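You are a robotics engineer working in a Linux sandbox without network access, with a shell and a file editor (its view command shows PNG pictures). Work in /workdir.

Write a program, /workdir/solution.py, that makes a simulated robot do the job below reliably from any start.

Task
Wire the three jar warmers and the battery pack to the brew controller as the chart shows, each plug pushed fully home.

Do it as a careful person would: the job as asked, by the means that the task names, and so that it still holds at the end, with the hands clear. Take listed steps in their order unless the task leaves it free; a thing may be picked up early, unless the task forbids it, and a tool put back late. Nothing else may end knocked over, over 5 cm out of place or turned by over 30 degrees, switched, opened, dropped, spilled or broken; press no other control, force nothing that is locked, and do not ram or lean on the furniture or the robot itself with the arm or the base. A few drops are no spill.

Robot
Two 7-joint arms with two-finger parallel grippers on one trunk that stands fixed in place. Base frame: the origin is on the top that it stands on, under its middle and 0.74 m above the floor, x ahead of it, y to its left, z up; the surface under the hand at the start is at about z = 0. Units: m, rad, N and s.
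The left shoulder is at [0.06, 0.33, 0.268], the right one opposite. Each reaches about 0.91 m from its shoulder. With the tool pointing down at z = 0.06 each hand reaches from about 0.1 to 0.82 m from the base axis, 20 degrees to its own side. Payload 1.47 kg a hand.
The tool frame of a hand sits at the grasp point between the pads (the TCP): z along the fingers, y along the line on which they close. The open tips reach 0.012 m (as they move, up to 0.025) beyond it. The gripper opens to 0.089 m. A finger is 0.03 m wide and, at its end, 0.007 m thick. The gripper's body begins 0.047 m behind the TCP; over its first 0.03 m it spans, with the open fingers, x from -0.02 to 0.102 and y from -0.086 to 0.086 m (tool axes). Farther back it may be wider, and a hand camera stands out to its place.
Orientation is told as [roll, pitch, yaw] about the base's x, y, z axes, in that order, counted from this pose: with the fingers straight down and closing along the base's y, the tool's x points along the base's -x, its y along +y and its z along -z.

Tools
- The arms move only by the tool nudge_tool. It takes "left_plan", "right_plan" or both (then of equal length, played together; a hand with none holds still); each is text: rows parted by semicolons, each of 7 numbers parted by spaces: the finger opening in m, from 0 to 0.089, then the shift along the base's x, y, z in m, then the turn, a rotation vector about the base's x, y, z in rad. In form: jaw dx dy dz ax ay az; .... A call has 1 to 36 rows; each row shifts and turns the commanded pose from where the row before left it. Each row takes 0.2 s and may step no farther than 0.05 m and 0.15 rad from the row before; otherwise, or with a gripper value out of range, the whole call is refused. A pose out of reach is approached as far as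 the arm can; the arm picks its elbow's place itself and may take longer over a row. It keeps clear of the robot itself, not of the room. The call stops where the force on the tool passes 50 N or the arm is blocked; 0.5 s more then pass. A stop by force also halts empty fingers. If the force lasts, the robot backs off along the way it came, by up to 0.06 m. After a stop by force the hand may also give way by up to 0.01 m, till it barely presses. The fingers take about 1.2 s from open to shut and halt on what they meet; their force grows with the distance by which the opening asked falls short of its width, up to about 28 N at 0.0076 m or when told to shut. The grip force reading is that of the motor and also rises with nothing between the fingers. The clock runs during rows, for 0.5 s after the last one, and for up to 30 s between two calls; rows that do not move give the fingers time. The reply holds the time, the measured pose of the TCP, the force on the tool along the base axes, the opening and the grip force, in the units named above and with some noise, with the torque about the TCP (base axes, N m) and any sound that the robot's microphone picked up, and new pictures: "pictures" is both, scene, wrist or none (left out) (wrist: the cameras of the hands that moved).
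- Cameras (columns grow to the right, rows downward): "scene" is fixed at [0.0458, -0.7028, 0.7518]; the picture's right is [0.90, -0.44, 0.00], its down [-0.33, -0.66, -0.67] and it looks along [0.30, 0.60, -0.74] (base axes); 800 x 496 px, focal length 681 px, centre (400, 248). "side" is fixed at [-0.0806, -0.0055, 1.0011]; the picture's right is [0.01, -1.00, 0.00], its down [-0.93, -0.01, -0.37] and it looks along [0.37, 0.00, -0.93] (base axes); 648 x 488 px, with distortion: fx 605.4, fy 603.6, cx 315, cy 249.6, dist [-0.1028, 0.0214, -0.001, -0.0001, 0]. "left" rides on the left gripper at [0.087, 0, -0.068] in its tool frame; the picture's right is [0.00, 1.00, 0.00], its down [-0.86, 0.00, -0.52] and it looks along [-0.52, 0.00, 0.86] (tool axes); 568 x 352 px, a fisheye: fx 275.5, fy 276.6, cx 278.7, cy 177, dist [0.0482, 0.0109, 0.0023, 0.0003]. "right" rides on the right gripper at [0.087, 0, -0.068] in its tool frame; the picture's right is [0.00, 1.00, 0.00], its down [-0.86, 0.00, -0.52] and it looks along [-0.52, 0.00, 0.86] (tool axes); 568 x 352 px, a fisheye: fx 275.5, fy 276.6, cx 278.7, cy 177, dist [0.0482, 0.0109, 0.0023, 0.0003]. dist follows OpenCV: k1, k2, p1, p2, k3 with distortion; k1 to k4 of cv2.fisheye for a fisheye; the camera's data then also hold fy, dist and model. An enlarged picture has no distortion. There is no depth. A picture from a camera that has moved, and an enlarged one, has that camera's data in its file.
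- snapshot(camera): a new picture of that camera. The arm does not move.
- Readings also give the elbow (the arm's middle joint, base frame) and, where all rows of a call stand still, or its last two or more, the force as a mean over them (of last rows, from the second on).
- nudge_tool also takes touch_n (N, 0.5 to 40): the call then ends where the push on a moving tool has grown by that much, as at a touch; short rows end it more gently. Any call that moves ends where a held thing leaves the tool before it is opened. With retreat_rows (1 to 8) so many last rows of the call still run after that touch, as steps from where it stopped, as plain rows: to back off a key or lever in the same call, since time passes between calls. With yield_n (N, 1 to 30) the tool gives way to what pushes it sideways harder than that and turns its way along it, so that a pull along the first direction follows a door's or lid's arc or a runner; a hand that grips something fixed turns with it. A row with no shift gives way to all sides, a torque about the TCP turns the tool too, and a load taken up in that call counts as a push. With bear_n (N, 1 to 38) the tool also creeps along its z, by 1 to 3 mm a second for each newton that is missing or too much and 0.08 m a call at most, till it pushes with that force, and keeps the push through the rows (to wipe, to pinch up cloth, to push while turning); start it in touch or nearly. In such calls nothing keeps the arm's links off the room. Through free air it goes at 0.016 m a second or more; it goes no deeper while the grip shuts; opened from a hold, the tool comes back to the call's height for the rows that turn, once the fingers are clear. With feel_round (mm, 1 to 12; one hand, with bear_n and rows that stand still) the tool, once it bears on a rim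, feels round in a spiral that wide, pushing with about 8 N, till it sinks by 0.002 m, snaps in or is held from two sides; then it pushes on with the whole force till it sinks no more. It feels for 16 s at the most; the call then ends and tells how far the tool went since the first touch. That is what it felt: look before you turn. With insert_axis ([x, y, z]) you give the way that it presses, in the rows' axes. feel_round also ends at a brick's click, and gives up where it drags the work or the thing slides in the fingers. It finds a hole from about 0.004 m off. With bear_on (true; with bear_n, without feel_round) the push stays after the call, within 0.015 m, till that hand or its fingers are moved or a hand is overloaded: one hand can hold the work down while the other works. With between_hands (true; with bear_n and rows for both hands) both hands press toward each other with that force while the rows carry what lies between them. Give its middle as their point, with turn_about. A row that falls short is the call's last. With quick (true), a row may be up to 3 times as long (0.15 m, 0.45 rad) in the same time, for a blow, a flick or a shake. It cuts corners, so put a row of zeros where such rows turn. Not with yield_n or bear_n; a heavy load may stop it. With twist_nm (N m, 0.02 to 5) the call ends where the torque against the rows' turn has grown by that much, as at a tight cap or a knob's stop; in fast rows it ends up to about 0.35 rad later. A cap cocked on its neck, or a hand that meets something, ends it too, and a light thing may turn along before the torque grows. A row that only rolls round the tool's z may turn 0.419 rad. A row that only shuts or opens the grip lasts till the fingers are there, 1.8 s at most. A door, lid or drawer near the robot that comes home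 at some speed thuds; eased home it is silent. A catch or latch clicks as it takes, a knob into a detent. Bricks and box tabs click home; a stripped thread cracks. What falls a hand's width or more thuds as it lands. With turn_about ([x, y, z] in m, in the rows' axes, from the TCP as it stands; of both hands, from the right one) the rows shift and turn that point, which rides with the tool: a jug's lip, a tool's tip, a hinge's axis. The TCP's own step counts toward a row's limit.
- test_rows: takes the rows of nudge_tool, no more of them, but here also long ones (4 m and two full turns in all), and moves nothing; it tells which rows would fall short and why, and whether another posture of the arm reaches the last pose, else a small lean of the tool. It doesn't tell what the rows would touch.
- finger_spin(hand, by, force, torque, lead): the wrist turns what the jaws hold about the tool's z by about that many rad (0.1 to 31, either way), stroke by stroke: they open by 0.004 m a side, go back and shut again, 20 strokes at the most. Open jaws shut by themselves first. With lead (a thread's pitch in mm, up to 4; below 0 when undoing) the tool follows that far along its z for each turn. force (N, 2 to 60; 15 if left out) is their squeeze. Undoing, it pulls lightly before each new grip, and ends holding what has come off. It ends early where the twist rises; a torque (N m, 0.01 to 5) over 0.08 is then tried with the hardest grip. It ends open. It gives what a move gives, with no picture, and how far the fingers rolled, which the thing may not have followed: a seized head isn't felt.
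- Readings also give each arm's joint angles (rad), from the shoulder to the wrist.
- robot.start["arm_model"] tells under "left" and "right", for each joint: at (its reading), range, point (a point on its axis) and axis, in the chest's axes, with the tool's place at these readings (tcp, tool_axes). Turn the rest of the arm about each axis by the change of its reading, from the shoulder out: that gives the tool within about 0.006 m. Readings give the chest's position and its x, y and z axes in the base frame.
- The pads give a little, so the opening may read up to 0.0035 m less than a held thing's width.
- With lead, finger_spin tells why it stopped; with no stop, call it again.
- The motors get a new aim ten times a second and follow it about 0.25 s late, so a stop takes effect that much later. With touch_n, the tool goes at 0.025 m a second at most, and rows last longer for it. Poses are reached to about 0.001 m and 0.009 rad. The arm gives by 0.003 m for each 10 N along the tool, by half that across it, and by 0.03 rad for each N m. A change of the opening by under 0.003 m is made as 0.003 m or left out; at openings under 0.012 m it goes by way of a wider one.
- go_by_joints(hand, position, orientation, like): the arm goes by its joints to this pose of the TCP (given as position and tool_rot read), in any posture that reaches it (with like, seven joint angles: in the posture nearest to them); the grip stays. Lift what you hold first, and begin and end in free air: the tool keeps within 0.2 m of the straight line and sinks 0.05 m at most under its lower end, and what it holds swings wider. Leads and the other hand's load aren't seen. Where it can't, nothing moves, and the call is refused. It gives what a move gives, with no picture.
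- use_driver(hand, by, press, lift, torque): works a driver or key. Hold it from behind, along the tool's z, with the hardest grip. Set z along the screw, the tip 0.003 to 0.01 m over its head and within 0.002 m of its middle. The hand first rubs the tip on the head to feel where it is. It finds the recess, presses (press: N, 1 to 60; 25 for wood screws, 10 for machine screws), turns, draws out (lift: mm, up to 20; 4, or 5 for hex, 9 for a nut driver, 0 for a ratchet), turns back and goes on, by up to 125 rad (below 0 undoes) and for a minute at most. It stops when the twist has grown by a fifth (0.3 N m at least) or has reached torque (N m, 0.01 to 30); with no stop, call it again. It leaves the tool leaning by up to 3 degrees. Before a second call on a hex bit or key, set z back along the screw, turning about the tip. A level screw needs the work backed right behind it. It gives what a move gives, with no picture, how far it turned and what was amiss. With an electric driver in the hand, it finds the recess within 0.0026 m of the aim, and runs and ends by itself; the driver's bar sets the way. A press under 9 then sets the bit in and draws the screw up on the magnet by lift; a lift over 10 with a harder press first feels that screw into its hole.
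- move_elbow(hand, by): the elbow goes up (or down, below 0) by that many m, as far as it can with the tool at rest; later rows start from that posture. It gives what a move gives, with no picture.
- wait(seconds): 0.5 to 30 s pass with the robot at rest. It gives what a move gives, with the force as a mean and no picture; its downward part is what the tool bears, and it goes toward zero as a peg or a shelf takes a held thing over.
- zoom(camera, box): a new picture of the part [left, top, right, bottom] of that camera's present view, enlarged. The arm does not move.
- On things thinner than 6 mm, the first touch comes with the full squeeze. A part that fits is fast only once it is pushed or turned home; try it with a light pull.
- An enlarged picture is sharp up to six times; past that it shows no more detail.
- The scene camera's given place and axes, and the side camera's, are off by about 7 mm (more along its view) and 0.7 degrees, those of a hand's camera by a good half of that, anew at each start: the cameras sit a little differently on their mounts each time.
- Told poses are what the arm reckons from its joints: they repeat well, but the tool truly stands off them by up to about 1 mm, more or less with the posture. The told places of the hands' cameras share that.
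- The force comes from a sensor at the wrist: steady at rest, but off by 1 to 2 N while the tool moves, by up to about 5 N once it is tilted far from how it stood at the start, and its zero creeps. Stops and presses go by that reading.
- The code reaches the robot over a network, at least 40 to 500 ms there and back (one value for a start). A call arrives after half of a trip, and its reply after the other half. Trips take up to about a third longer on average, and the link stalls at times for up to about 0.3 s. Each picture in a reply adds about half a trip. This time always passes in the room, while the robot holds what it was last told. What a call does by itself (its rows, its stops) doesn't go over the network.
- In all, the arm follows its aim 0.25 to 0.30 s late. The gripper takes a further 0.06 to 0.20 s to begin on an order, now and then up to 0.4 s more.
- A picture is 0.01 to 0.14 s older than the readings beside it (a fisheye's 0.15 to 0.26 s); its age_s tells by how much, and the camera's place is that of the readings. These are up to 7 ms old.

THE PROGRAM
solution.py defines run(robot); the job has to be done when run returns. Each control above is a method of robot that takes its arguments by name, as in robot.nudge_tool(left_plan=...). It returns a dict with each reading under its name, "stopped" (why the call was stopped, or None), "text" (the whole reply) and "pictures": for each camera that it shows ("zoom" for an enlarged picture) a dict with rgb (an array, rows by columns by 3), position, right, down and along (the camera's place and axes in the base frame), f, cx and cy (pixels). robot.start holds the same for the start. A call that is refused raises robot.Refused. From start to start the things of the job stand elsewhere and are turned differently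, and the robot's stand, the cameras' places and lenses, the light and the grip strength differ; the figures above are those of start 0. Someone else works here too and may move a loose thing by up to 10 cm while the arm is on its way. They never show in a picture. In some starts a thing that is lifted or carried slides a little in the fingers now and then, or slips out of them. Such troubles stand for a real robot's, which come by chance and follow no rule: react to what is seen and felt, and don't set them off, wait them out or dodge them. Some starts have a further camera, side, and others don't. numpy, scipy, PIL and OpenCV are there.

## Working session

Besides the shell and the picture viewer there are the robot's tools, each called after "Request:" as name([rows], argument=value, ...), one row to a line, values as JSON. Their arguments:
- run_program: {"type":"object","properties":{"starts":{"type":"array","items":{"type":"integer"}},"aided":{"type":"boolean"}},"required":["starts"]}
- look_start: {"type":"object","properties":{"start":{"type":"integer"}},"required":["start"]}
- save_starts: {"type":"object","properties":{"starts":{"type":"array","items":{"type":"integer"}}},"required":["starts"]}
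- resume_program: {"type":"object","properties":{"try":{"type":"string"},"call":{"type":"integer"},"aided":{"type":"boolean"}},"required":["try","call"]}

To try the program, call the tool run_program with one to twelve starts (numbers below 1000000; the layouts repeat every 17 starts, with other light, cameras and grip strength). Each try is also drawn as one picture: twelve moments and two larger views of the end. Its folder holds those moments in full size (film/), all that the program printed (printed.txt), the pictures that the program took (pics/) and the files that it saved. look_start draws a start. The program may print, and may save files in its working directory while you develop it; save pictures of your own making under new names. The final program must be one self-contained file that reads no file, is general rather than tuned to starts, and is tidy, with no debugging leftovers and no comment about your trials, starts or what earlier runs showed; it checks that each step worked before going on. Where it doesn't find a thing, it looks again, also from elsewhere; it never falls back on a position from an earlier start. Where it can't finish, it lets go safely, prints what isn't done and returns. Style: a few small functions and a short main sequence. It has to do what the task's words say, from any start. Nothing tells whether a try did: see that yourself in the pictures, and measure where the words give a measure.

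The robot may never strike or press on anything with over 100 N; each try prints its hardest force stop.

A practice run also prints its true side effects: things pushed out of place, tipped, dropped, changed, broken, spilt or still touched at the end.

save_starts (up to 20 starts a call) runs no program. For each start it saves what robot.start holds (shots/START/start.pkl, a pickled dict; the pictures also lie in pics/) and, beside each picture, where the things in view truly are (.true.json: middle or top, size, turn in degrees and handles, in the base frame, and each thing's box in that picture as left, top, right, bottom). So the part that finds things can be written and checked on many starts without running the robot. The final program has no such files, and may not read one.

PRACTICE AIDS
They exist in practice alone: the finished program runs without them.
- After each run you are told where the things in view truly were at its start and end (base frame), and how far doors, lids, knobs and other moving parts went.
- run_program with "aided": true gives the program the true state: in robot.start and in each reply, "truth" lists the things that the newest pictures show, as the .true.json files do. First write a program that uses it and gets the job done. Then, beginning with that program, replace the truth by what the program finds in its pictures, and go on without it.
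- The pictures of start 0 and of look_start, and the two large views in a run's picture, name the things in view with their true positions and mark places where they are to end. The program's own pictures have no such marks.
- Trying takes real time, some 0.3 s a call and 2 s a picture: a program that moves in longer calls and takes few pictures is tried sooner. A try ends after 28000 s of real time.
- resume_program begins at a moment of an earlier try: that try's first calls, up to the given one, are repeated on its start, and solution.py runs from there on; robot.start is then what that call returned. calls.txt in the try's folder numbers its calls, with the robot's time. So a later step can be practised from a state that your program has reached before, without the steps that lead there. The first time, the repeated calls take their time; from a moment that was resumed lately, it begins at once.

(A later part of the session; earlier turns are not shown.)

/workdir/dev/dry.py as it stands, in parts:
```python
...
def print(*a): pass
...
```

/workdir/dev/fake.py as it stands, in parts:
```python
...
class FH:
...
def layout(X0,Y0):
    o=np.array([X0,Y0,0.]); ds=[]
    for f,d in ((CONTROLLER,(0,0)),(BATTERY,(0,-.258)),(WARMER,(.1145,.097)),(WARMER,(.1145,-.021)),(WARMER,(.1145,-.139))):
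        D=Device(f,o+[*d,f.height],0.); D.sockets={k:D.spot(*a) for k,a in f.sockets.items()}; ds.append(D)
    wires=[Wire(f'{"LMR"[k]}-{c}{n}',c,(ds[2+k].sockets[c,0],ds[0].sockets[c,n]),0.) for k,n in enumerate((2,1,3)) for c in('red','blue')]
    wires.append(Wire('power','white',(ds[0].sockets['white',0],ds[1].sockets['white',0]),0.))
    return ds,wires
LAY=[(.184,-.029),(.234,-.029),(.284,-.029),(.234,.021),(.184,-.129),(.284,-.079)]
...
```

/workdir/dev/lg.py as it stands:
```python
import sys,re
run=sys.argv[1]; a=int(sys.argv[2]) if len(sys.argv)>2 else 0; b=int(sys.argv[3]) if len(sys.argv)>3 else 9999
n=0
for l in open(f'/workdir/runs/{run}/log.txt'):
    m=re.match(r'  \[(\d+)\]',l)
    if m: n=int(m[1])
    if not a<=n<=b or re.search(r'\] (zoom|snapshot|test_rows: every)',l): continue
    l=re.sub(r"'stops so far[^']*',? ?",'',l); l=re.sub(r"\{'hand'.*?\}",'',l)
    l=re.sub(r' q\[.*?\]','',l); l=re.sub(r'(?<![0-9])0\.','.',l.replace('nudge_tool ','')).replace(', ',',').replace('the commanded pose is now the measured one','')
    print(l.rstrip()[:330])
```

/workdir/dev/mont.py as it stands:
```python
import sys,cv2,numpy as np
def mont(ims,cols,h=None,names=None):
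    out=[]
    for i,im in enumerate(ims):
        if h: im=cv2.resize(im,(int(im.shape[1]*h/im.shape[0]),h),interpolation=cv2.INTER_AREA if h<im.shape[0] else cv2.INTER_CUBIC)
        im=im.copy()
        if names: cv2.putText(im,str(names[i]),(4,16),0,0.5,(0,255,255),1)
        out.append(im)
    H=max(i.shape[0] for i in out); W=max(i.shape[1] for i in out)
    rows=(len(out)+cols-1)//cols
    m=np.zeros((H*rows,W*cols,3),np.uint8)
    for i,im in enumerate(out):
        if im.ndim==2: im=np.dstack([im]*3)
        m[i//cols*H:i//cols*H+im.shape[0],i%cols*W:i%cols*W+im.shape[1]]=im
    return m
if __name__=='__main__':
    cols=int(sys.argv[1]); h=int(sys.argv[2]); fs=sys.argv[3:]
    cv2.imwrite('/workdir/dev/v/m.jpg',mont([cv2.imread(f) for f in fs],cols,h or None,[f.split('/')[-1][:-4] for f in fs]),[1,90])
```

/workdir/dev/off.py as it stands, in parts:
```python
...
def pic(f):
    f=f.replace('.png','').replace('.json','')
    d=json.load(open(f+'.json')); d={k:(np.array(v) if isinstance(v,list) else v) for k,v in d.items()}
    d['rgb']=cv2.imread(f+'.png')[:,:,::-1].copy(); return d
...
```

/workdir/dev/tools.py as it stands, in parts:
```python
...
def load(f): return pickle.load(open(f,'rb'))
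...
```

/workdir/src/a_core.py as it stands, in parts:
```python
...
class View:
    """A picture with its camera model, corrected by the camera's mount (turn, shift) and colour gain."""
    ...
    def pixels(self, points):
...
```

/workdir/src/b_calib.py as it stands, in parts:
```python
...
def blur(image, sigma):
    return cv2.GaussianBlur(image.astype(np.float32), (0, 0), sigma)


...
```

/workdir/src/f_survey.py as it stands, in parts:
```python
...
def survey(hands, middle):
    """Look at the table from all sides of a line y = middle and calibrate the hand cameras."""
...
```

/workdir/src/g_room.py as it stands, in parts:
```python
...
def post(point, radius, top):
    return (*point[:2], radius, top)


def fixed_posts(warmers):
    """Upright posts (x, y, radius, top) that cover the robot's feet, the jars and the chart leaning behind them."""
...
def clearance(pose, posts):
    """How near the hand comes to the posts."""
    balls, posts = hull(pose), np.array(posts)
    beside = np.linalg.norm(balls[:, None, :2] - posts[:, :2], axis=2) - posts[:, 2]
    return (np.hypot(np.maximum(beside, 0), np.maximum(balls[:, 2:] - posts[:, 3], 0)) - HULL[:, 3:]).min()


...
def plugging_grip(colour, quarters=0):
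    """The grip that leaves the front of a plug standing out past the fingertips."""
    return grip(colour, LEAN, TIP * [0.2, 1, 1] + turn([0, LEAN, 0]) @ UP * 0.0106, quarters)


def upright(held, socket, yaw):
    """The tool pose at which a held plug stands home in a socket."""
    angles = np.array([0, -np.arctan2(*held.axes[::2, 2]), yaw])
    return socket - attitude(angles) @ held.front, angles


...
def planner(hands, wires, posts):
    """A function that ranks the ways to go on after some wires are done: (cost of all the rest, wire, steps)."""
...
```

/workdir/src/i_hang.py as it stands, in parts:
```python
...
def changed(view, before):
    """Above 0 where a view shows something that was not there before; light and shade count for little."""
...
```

View /workdir/dev/v/m.jpg

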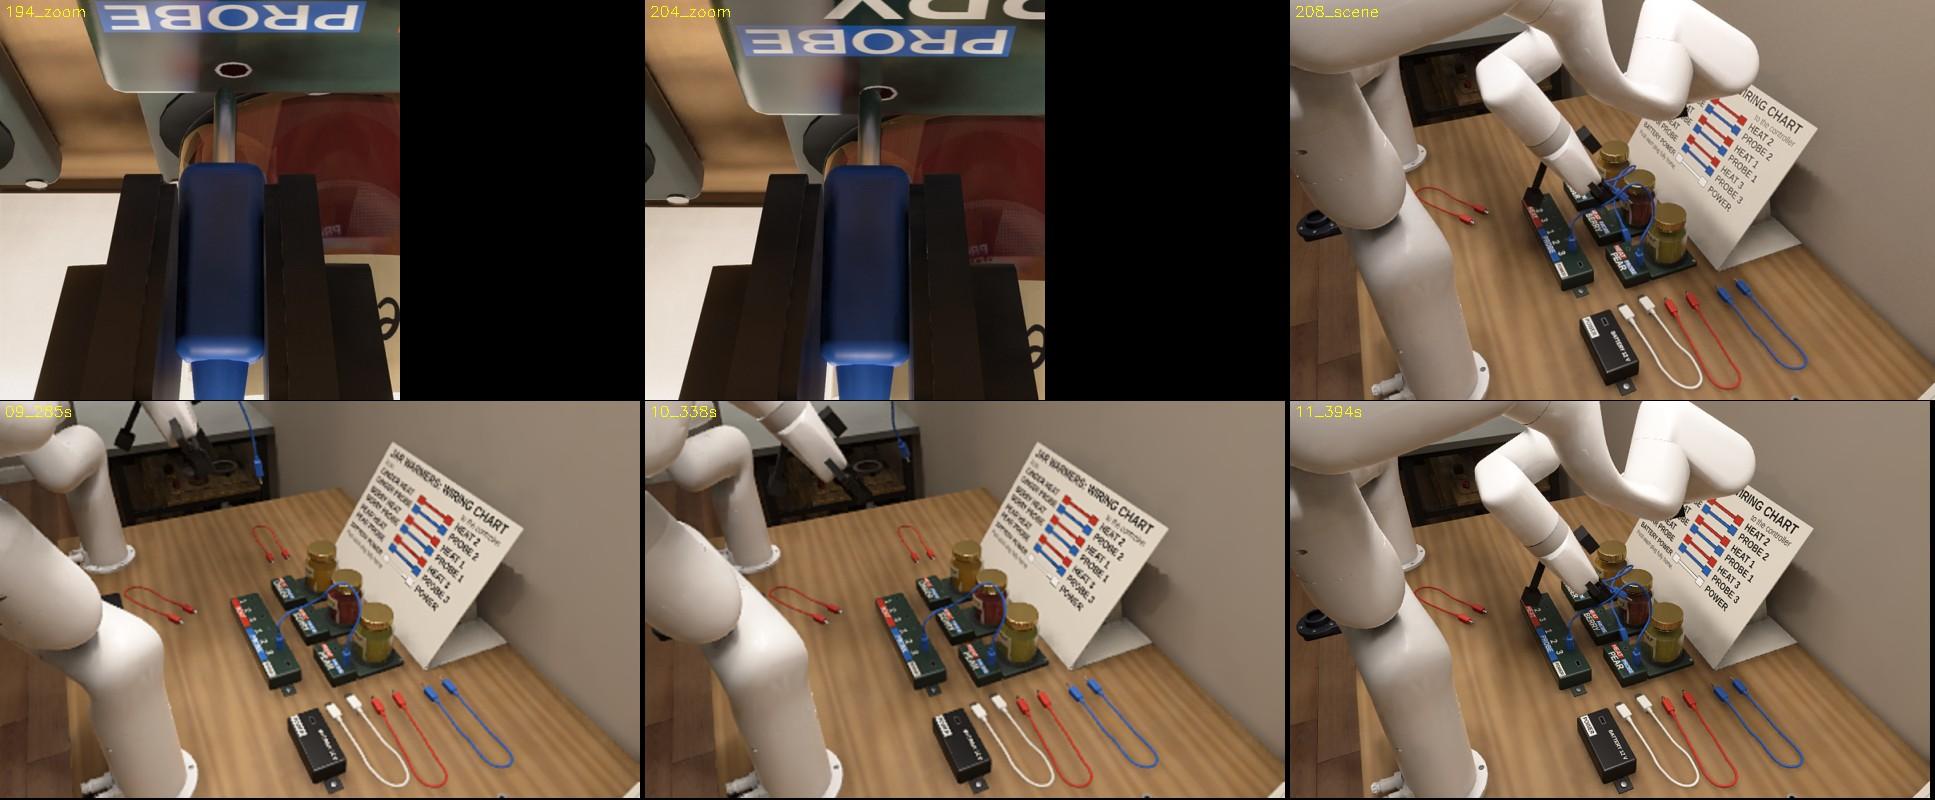

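```bash
cd /workdir
cat > dev/picof.py <<'E'
import glob,re
def picof(run):
    """call number -> picture file"""
    calls=[int(m[1]) for l in open(f'/workdir/runs/{run}/log.txt') if (m:=re.match(r'  \[(\d+)\] (zoom|snapshot)',l))]
    files=[f for f in sorted(glob.glob(f'/workdir/runs/{run}/pics/*.png'),key=lambda f:int(f.split('/')[-1].split('_')[0])) if not f.split('/')[-1].startswith('000_')]
    return dict(zip(calls,files))
if __name__=='__main__':
    import sys,cv2
    from mont import mont
    P=picof(sys.argv[1]); cs=[int(c) for c in sys.argv[4:]]
    cv2.imwrite('/workdir/dev/v/m.jpg',mont([cv2.imread(P[c]) for c in cs],int(sys.argv[2]),int(sys.argv[3]),cs),[1,90])
E
python dev/picof.py 018_start0 4 380 130 134 179 188 302 306 50 92; python dev/lg.py 018_start0 298 306 | cut -c1-200
```

```text
  [298] t=750.0 wait {'seconds': 5}
  [299] t=751.2 R p[.259,.0146,.3423] r[.004,-.419,-.203] f[.7,1.2,.2] w.0888/.1
  [301] t=755.3 R p[.2705,-.0413,.3423] r[.003,-.419,.595] f[.2,1.2,-.6] w.0888/.1
CATCH 7 right red fit .98 front [.3372 .0022 .2284] way [ .0265 -.058  -.998 ] angles [-.0601 -.6202 -.2361] truth ([.2,.0,.6],(-10.0,3))
  [303] t=760.4 R p[.287,.0163,.2611] r[-.061,-.625,-.236] f[1.0,1.9,.1] w.0449/.0
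  [304] t=762.5 R p[.3262,.0065,.2608] r[-.061,-.625,-.236] f[.9,1.8,.2] w.0449/.0
  [305] t=764.5 R p[.326,.0065,.2608] r[-.061,-.625,-.236] f[.9,1.6,.0] w.0131/28.2
GRIP caught right red call 306 width .0131 truth ([5.6,-1.4,.8],(-16.0,4))
```

View /workdir/dev/v/m.jpg

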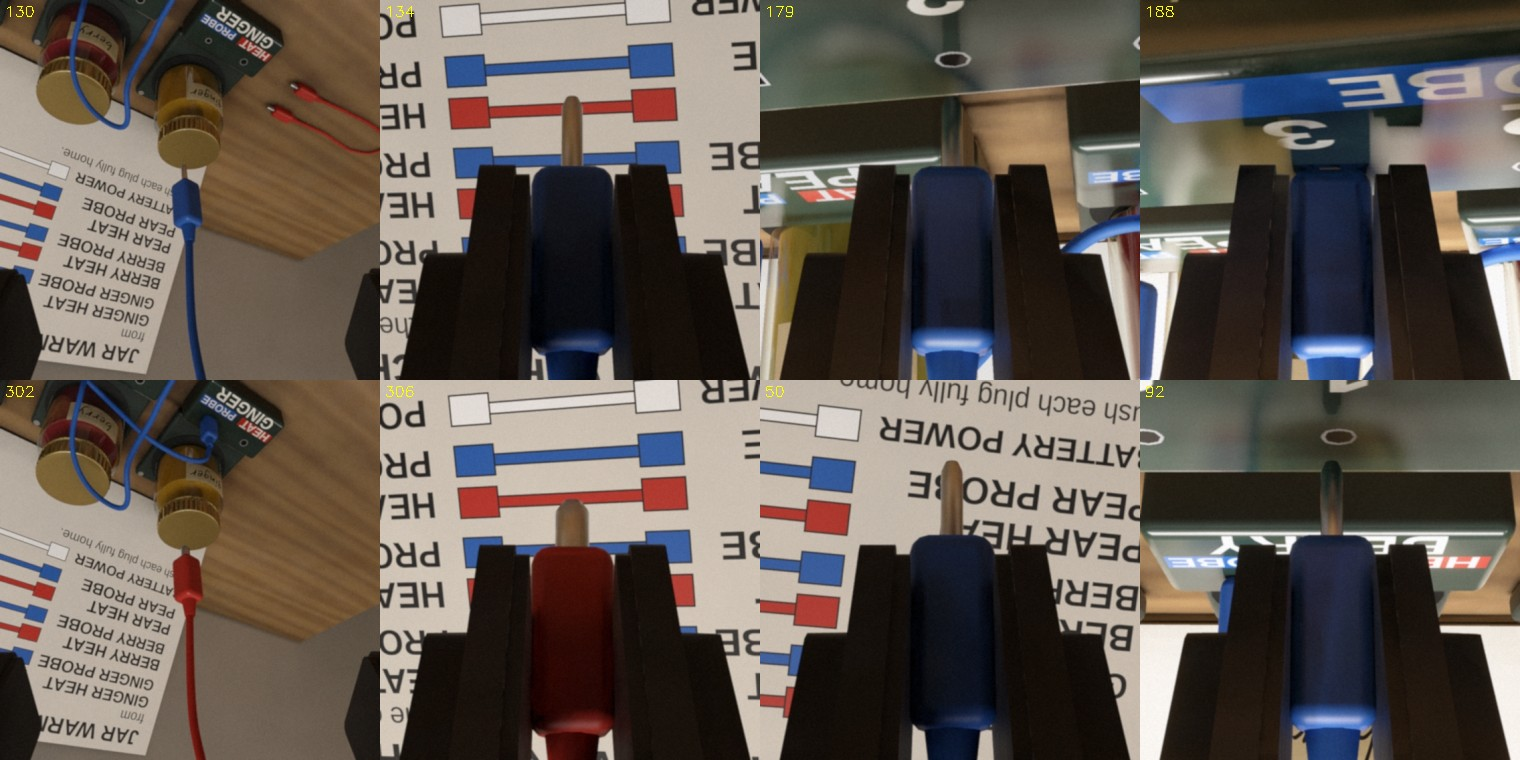

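```bash
cd /workdir && python dev/picof.py 018_start36 4 380 50 131 135 157; python - <<'E'
import sys; sys.path.insert(0,'dev')
from off import *
from picof import picof
# cord line above the hanging plug, from the two catch views
for run,c in (('018_start0',46),('018_start0',130),('018_start0',302),('018_start36',131),('018_start23',46),('018_start23',68)):
    S=pickle.load(open(f'runs/{run}/survey.pkl','rb')); P=picof(run)
    H=[h for h in (pickle.load(open(f,'rb')) for f in glob.glob(f'runs/{run}/hang_*.pkl')) if h['calls']==c]
    if not H: print(run,c,'none'); continue
    H=H[0]; o=0 if H['side']==1 else 1
    V=[View(pic(P[k]),S['mounts'][o],S['gains'][o]) for k in (c-2,c)]
    B=[View(pic(P[k]),S['mounts'][o],S['gains'][o]) for k in (c-6,c-8)]
    M=[blur(np.float32(changed(v,b)>0),1) for v,b in zip(V,B)]
    out=[]
    for h in (0.04,0.06,0.08,0.1):
        g=np.stack(np.meshgrid(*[np.arange(-.04,.04,.0005)]*2,[h]),-1).reshape(-1,3)+H['front']
        sc=np.prod([map_coordinates(m,v.pixels(g).T[::-1],order=1) for m,v in zip(M,V)],0)
        out.append(np.round((g[sc>0.9*sc.max()].mean(0)-H['front'])*1000,1).tolist() if sc.max()>.3 else None)
    print(run,c,H['axes'][:,2],out)
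E
```

```text
018_start0 46 [-0.0079 -0.0433 -0.999 ] [[7.0, 0.2, 40.0], [22.9, -4.7, 60.0], [12.8, -8.4, 80.0], [7.1, -5.0, 100.0]]
018_start0 130 [ 0.0381 -0.0596 -0.9975] [[-0.6, 1.3, 40.0], [23.9, -5.9, 60.0], [18.8, -6.0, 80.0], [-10.0, -0.1, 100.0]]
018_start0 302 [ 0.0265 -0.058  -0.998 ] [[-1.6, 1.2, 40.0], [4.2, -3.7, 60.0], [-1.2, -6.5, 80.0], [-5.5, -3.8, 100.0]]
018_start36 131 [-0.0469 -0.0556 -0.9974] [[-0.6, 1.6, 40.0], [-1.9, 0.6, 60.0], [-13.4, -0.4, 80.0], [-23.3, 0.2, 100.0]]
018_start23 46 [ 0.0921  0.026  -0.9954] [[-2.8, -1.1, 40.0], [-8.4, -1.2, 60.0], [-21.2, 3.5, 80.0], [-20.5, 2.9, 100.0]]
018_start23 68 [ 0.3705 -0.0058 -0.9288] [[-15.1, -0.0, 40.0], [-19.6, -2.4, 60.0], None, None]
```

View /workdir/dev/v/m.jpg

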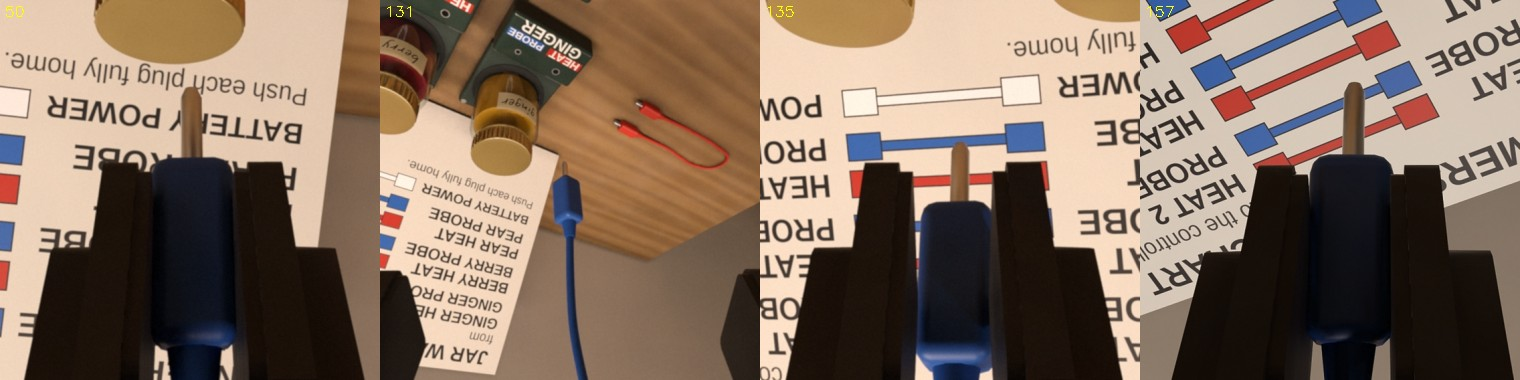

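```bash
cd /workdir && grep -E "^  \[(24|27|29|31|32)\]" runs/018_start38/log.txt | cut -c1-330; cat dev/kin.py; cd dev; python - <<'E'
from fake import *
import off
for L in (0.58,0.68,0.76):
    off.LEAN=L; print('LEAN',L)
    for X0,Y0 in LAY:
        ds,wires=layout(X0,Y0); P=fixed_posts(ds[2:]); rank=planner([FH(1),FH(-1)],wires,P); done=frozenset()
        print(' ',X0,Y0,round(rank(done)[0][0],1),end=' ')
        while rank(done):
            c,w,how=rank(done)[0]; st=P+[post(s,.008,s[2]+.045) for x in done for s in x.sockets]
            print(w.name[:3],[(s.hand.name[0],round(np.degrees(s.yaw)),round(1000*clearance(upright(plugging_grip(w.colour),s.socket,s.yaw),st))) for e,s in enumerate(how)].__repr__().replace("'","").replace(', ',','),end=''); done|={w}
        print()
E
```

```text
  [24] t=46.4 nudge_tool L p[0.3102, 0.269, 0.3461] r[0.002, 0.541, 1.568] f[0.4, 0.2, -0.7] w0.0889/0.2 q[0.19, -0.81, -0.29, 2.43, 0.33, 1.52, -1.61] R p[0.3105, -0.3694, 0.3471] r[0.003, 0.541, -1.565] f[1.1, 2.1, 0.9] w0.0889/0.1 q[0.13, -0.72, -0.5, 2.3, 0.2, 1.63, -1.81]  
  [27] test_rows: every row is in reach
  [29] t=53.0 nudge_tool L p[0.2436, 0.1997, 0.156] r[0.002, 0.541, 1.408] f[0.3, 0.3, -0.7] w0.0889/0.0 q[0.28, -0.95, -0.18, 3.04, 0.45, 1.09, -1.78]  
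  [31] t=56.2 nudge_tool L p[0.2357, 0.1497, 0.0997] r[0.003, 0.445, 1.452] f[0.3, 0.2, -0.4] w0.0256/0.0 q[0.1, -0.81, 0.52, 3.08, 1.06, 0.94, -1.9]  
  [32] t=57.8 nudge_tool L p[0.2359, 0.1493, 0.0816] r[0.003, 0.445, 1.452] f[0.4, 0.3, -0.5] w0.0256/0.1 q[0.21, -0.67, 0.45, 3.09, 1.07, 0.78, -1.93]  ["left hand out of reach, approached as far as the arm can: row 3 (row 3: the arm would meet the robot's body; short by 0.02 m and 0.0 rad)"]
from tools import *
st=load('/workdir/shots/0/start.pkl')
class Kin:
    def __init__(s,side):
        m=st['arm_model'][side]; s.at=np.array(m['at']); s.lim=np.array(m['range']); s.pt=np.array(m['point'])+[0,0,0.268]
        s.ax=np.array(m['axis']); s.ax/=np.linalg.norm(s.ax,axis=1,keepdims=True)
        s.tcp=np.array(m['tcp'])+[0,0,0.268]; s.R0=Rot.from_matrix(np.array(m['tool_axes']).T).as_matrix()
    def fk(s,q):
        R=np.eye(3); t=np.zeros(3); P=[];A=[]
        Qs=Rot.from_rotvec(s.ax*(q-s.at)[:,None]).as_matrix()
        for i in range(7):
            P.append(R@s.pt[i]+t); A.append(R@s.ax[i])
            Q=Qs[i]; t=t+R@(s.pt[i]-Q@s.pt[i]); R=R@Q
        return R@s.tcp+t,R@s.R0,np.array(P),np.array(A)
    def ik(s,p,R,q,n=60):
        q=q.copy()
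        for _ in range(n):
            p1,R1,P,A=s.fk(q)
            e=np.r_[p-p1,0.3*Rot.from_matrix(R@R1.T).as_rotvec()]
            if np.linalg.norm(e)<2e-4: return q,True
            J=np.r_[np.cross(A,p1-P).T,0.3*A.T]
            dq=J.T@np.linalg.solve(J@J.T+1e-4*np.eye(6),e)
            q=np.clip(q+dq*min(1,0.4/np.abs(dq).max()),s.lim[:,0],s.lim[:,1])
        return q,False
def frame(d,u,a):
    d=np.array(d,float);u=np.array(u,float)
    x=d*np.sin(a)+u*np.cos(a); z=d*np.cos(a)-u*np.sin(a)
    return np.c_[x,np.cross(z,x),z]
def up(az,a=30): return frame([0,0,-1],[np.cos(np.radians(az)),np.sin(np.radians(az)),0],np.radians(a))
LEAN 0.58
  0.184 -0.029 4.2 L-r [(l,0,12),(r,-20,23)]R-r [(l,0,12),(r,15,3)]M-b [(l,0,12),(r,5,9)]R-b [(l,5,13),(r,-10,15)]L-b [(l,0,11),(r,0,3)]M-r [(l,0,9),(r,0,3)]pow [(l,0,9),(r,-180,63)]
  0.234 -0.029 3.4 M-b [(l,0,12),(r,0,41)]R-b [(l,0,12),(r,-10,15)]L-b [(r,0,12),(l,0,3)]M-r [(r,-5,13),(l,0,44)]R-r [(l,0,11),(r,0,7)]L-r [(r,-5,13),(l,0,3)]pow [(l,0,9),(r,-180,66)]
  0.284 -0.029 3.4 M-b [(l,0,12),(r,0,87)]M-r [(r,-10,14),(l,0,47)]R-r [(l,0,12),(r,0,7)]R-b [(l,5,13),(r,0,23)]L-b [(l,10,14),(r,0,3)]L-r [(r,-5,13),(l,0,3)]pow [(l,0,9),(r,-180,66)]
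  0.234 0.021 3.3 M-r [(l,0,12),(r,0,78)]M-b [(l,5,13),(r,0,29)]R-r [(l,0,12),(r,0,7)]R-b [(l,5,13),(r,0,23)]L-b [(l,10,14),(r,0,3)]L-r [(r,-5,13),(l,0,3)]pow [(l,0,9),(r,-180,66)]
  0.184 -0.129 16.5 R-b [(l,-15,7),(r,-50,64)]pow [(r,-180,66),(l,270,4)]M-b [(l,0,12),(r,-25,36)]L-b [(r,0,12),(l,0,3)]M-r [(l,-5,13),(r,10,22)]R-r [(l,-5,8),(r,-10,9)]L-r [(l,-5,13),(r,0,3)]
  0.284 -0.079 3.6 R-b [(l,0,12),(r,-20,114)]M-b [(l,0,12),(r,0,23)]L-b [(r,-5,12),(l,0,3)]M-r [(r,-10,14),(l,0,47)]R-r [(l,0,11),(r,0,7)]L-r [(r,-5,13),(l,0,3)]pow [(l,0,9),(r,-180,66)]
LEAN 0.68
  0.184 -0.029 3.8 M-b [(l,0,13),(r,10,17)]R-r [(l,0,13),(r,-30,13)]L-r [(l,0,13),(r,-15,4)]R-b [(l,0,13),(r,-10,16)]L-b [(l,0,13),(r,0,3)]M-r [(l,0,12),(r,-5,3)]pow [(l,0,11),(r,-180,59)]
  0.234 -0.029 3.0 M-b [(l,0,13),(r,0,38)]R-b [(l,0,13),(r,-10,16)]L-b [(l,0,13),(r,0,3)]M-r [(l,0,13),(r,0,42)]R-r [(l,0,13),(r,0,9)]L-r [(r,0,13),(l,0,3)]pow [(l,0,11),(r,-180,59)]
  0.284 -0.029 3.0 M-b [(l,0,13),(r,0,84)]R-b [(l,0,13),(r,-5,21)]L-b [(r,0,13),(l,0,3)]M-r [(r,-5,14),(l,0,49)]R-r [(l,0,13),(r,0,9)]L-r [(r,0,13),(l,0,3)]pow [(l,0,11),(r,-180,59)]
  0.234 0.021 3.0 M-b [(l,0,13),(r,0,25)]R-b [(l,0,13),(r,0,25)]L-b [(r,0,13),(l,0,3)]M-r [(l,0,13),(r,0,49)]R-r [(l,0,13),(r,0,9)]L-r [(r,0,13),(l,0,3)]pow [(l,0,11),(r,-180,59)]
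  0.184 -0.129 16.7 pow [(r,-180,68),(l,270,70)]R-b [(l,-30,5),(r,-45,15)]M-b [(l,0,13),(r,-20,31)]L-b [(r,0,13),(l,0,3)]M-r [(l,0,13),(r,10,16)]R-r [(l,-10,8),(r,-10,9)]L-r [(l,0,13),(r,0,3)]
  0.284 -0.079 3.2 R-b [(l,0,13),(r,-20,115)]M-b [(l,0,13),(r,0,25)]L-b [(r,-5,13),(l,0,3)]M-r [(l,0,13),(r,0,49)]R-r [(l,0,13),(r,0,9)]L-r [(r,0,13),(l,0,3)]pow [(l,0,11),(r,-180,59)]
LEAN 0.76
  0.184 -0.029 4.0 M-b [(r,0,14),(l,15,23)]R-r [(l,0,14),(r,-30,13)]R-b [(l,0,14),(r,-10,8)]L-b [(l,0,14),(r,0,3)]L-r [(l,0,14),(r,-20,6)]M-r [(l,0,9),(r,-10,4)]pow [(l,0,11),(r,-180,54)]
  0.234 -0.029 3.1 M-r [(l,0,14),(r,0,29)]R-r [(l,0,14),(r,0,17)]M-b [(l,0,14),(r,0,9)]R-b [(l,0,14),(r,-10,17)]L-b [(l,0,10),(r,0,3)]L-r [(r,-20,17),(l,0,3)]pow [(l,0,11),(r,-180,54)]
  0.284 -0.029 3.1 M-r [(l,0,14),(r,0,76)]R-r [(l,0,14),(r,0,27)]M-b [(l,0,14),(r,0,9)]R-b [(l,0,14),(r,-5,22)]L-b [(r,0,10),(l,0,3)]L-r [(r,-20,17),(l,0,3)]pow [(l,0,11),(r,-180,54)]
  0.234 0.021 3.0 M-r [(l,0,14),(r,0,58)]M-b [(l,0,14),(r,0,17)]R-r [(l,0,14),(r,0,9)]R-b [(l,0,14),(r,0,27)]L-b [(l,0,10),(r,0,3)]L-r [(r,-20,17),(l,0,3)]pow [(l,0,11),(r,-180,54)]
  0.184 -0.129 16.8 pow [(r,-180,63),(l,270,68)]R-b [(l,-25,3),(r,-40,15)]M-b [(r,-25,12),(l,0,27)]L-b [(r,0,14),(l,0,3)]L-r [(r,0,14),(l,5,18)]M-r [(l,5,10),(r,10,2)]R-r [(l,-10,6),(r,-10,2)]
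  0.284 -0.079 3.3 M-r [(l,0,14),(r,0,67)]R-r [(l,0,14),(r,0,27)]R-b [(l,0,14),(r,-20,31)]M-b [(l,0,10),(r,0,9)]L-b [(r,0,10),(l,0,3)]L-r [(r,-20,17),(l,0,3)]pow [(l,0,11),(r,-180,54)]
```

```bash
cd /workdir && ls -la . src dev && wc -l src/*.py
```

```text
.:
total 104
drwxr-xr-x 10 agent agent  4096 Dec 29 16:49 .
drwxr-xr-x 22 root  root   4096 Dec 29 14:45 ..
drwxr-xr-x  2 agent agent  4096 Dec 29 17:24 __pycache__
drwxr-xr-x  3 agent agent  4096 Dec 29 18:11 dev
drwxr-xr-x  2 agent agent  4096 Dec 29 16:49 old
drwxr-xr-x  2 agent agent  4096 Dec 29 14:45 pics
drwxr-xr-x 45 agent agent  4096 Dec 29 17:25 runs
drwxr-xr-x 19 agent agent  4096 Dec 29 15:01 shots
-rw-r--r--  1 agent agent 54411 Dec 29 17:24 solution.py
drwxr-xr-x  2 agent agent  4096 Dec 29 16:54 src
drwxr-xr-x  3 agent agent  4096 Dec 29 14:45 start0

dev:
total 156
drwxr-xr-x  3 agent agent 4096 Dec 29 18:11 .
drwxr-xr-x 10 agent agent 4096 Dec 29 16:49 ..
-rw-r--r--  1 agent agent 1690 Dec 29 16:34 dbg.py
-rw-r--r--  1 agent agent 5521 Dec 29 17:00 dry.py
-rw-r--r--  1 agent agent 1255 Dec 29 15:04 e1.py
-rw-r--r--  1 agent agent 1185 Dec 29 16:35 e10.py
-rw-r--r--  1 agent agent  973 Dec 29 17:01 e11.py
-rw-r--r--  1 agent agent 2045 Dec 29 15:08 e2.py
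-rw-r--r--  1 agent agent 1304 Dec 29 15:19 e3.py
-rw-r--r--  1 agent agent  977 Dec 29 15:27 e4.py
-rw-r--r--  1 agent agent  928 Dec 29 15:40 e5.py
-rw-r--r--  1 agent agent  787 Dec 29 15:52 e6.py
-rw-r--r--  1 agent agent 1934 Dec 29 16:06 e7.py
-rw-r--r--  1 agent agent 1569 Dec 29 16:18 e8.py
-rw-r--r--  1 agent agent  623 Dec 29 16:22 e9.py
-rw-r--r--  1 agent agent 1351 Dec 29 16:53 fake.py
-rw-r--r--  1 agent agent 1380 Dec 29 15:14 k1.py
-rw-r--r--  1 agent agent 1412 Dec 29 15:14 kin.py
-rw-r--r--  1 agent agent  589 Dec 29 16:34 lg.py
-rw-r--r--  1 agent agent 3100 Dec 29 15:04 lib0.py
-rwxr-xr-x  1 agent agent  243 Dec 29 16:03 mk.sh
-rw-r--r--  1 agent agent  889 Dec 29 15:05 mont.py
-rw-r--r--  1 agent agent 1682 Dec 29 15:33 mounts7.pkl
-rw-r--r--  1 agent agent 2516 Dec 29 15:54 off.py
-rw-r--r--  1 agent agent  641 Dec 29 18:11 picof.py
-rw-r--r--  1 agent agent 2177 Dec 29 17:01 state.py
-rw-r--r--  1 agent agent  591 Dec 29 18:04 sum.py
-rw-r--r--  1 agent agent 1089 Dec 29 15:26 t1.py
-rw-r--r--  1 agent agent  593 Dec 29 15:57 t2.py
-rw-r--r--  1 agent agent 1425 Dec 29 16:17 t3.py
-rw-r--r--  1 agent agent  917 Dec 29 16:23 t4.py
-rw-r--r--  1 agent agent  646 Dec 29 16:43 t5.py
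-rw-r--r--  1 agent agent 1657 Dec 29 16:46 t6.py
-rw-r--r--  1 agent agent  630 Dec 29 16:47 t7.py
-rw-r--r--  1 agent agent 1155 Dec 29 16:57 t8.py
-rw-r--r--  1 agent agent 1397 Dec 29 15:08 tools.py
-rw-r--r--  1 agent agent 2477 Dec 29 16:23 two.py
drwxr-xr-x  2 agent agent 4096 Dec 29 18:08 v

src:
total 76
drwxr-xr-x  2 agent agent 4096 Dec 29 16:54 .
drwxr-xr-x 10 agent agent 4096 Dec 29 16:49 ..
-rw-r--r--  1 agent agent 9289 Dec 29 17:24 a_core.py
-rw-r--r--  1 agent agent 5574 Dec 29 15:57 b_calib.py
-rw-r--r--  1 agent agent 5779 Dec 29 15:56 c_devices.py
-rw-r--r--  1 agent agent 3421 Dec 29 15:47 d_chart.py
-rw-r--r--  1 agent agent 5642 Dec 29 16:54 e_plugs.py
-rw-r--r--  1 agent agent 1796 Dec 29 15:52 f_survey.py
-rw-r--r--  1 agent agent 6389 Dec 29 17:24 g_room.py
-rw-r--r--  1 agent agent 3291 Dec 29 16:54 h_pick.py
-rw-r--r--  1 agent agent 4962 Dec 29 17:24 i_hang.py
-rw-r--r--  1 agent agent 3428 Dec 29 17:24 j_plug.py
  205 src/a_core.py
  111 src/b_calib.py
  112 src/c_devices.py
   64 src/d_chart.py
  115 src/e_plugs.py
   35 src/f_survey.py
  132 src/g_room.py
   62 src/h_pick.py
   91 src/i_hang.py
   81 src/j_plug.py
 1008 total
```

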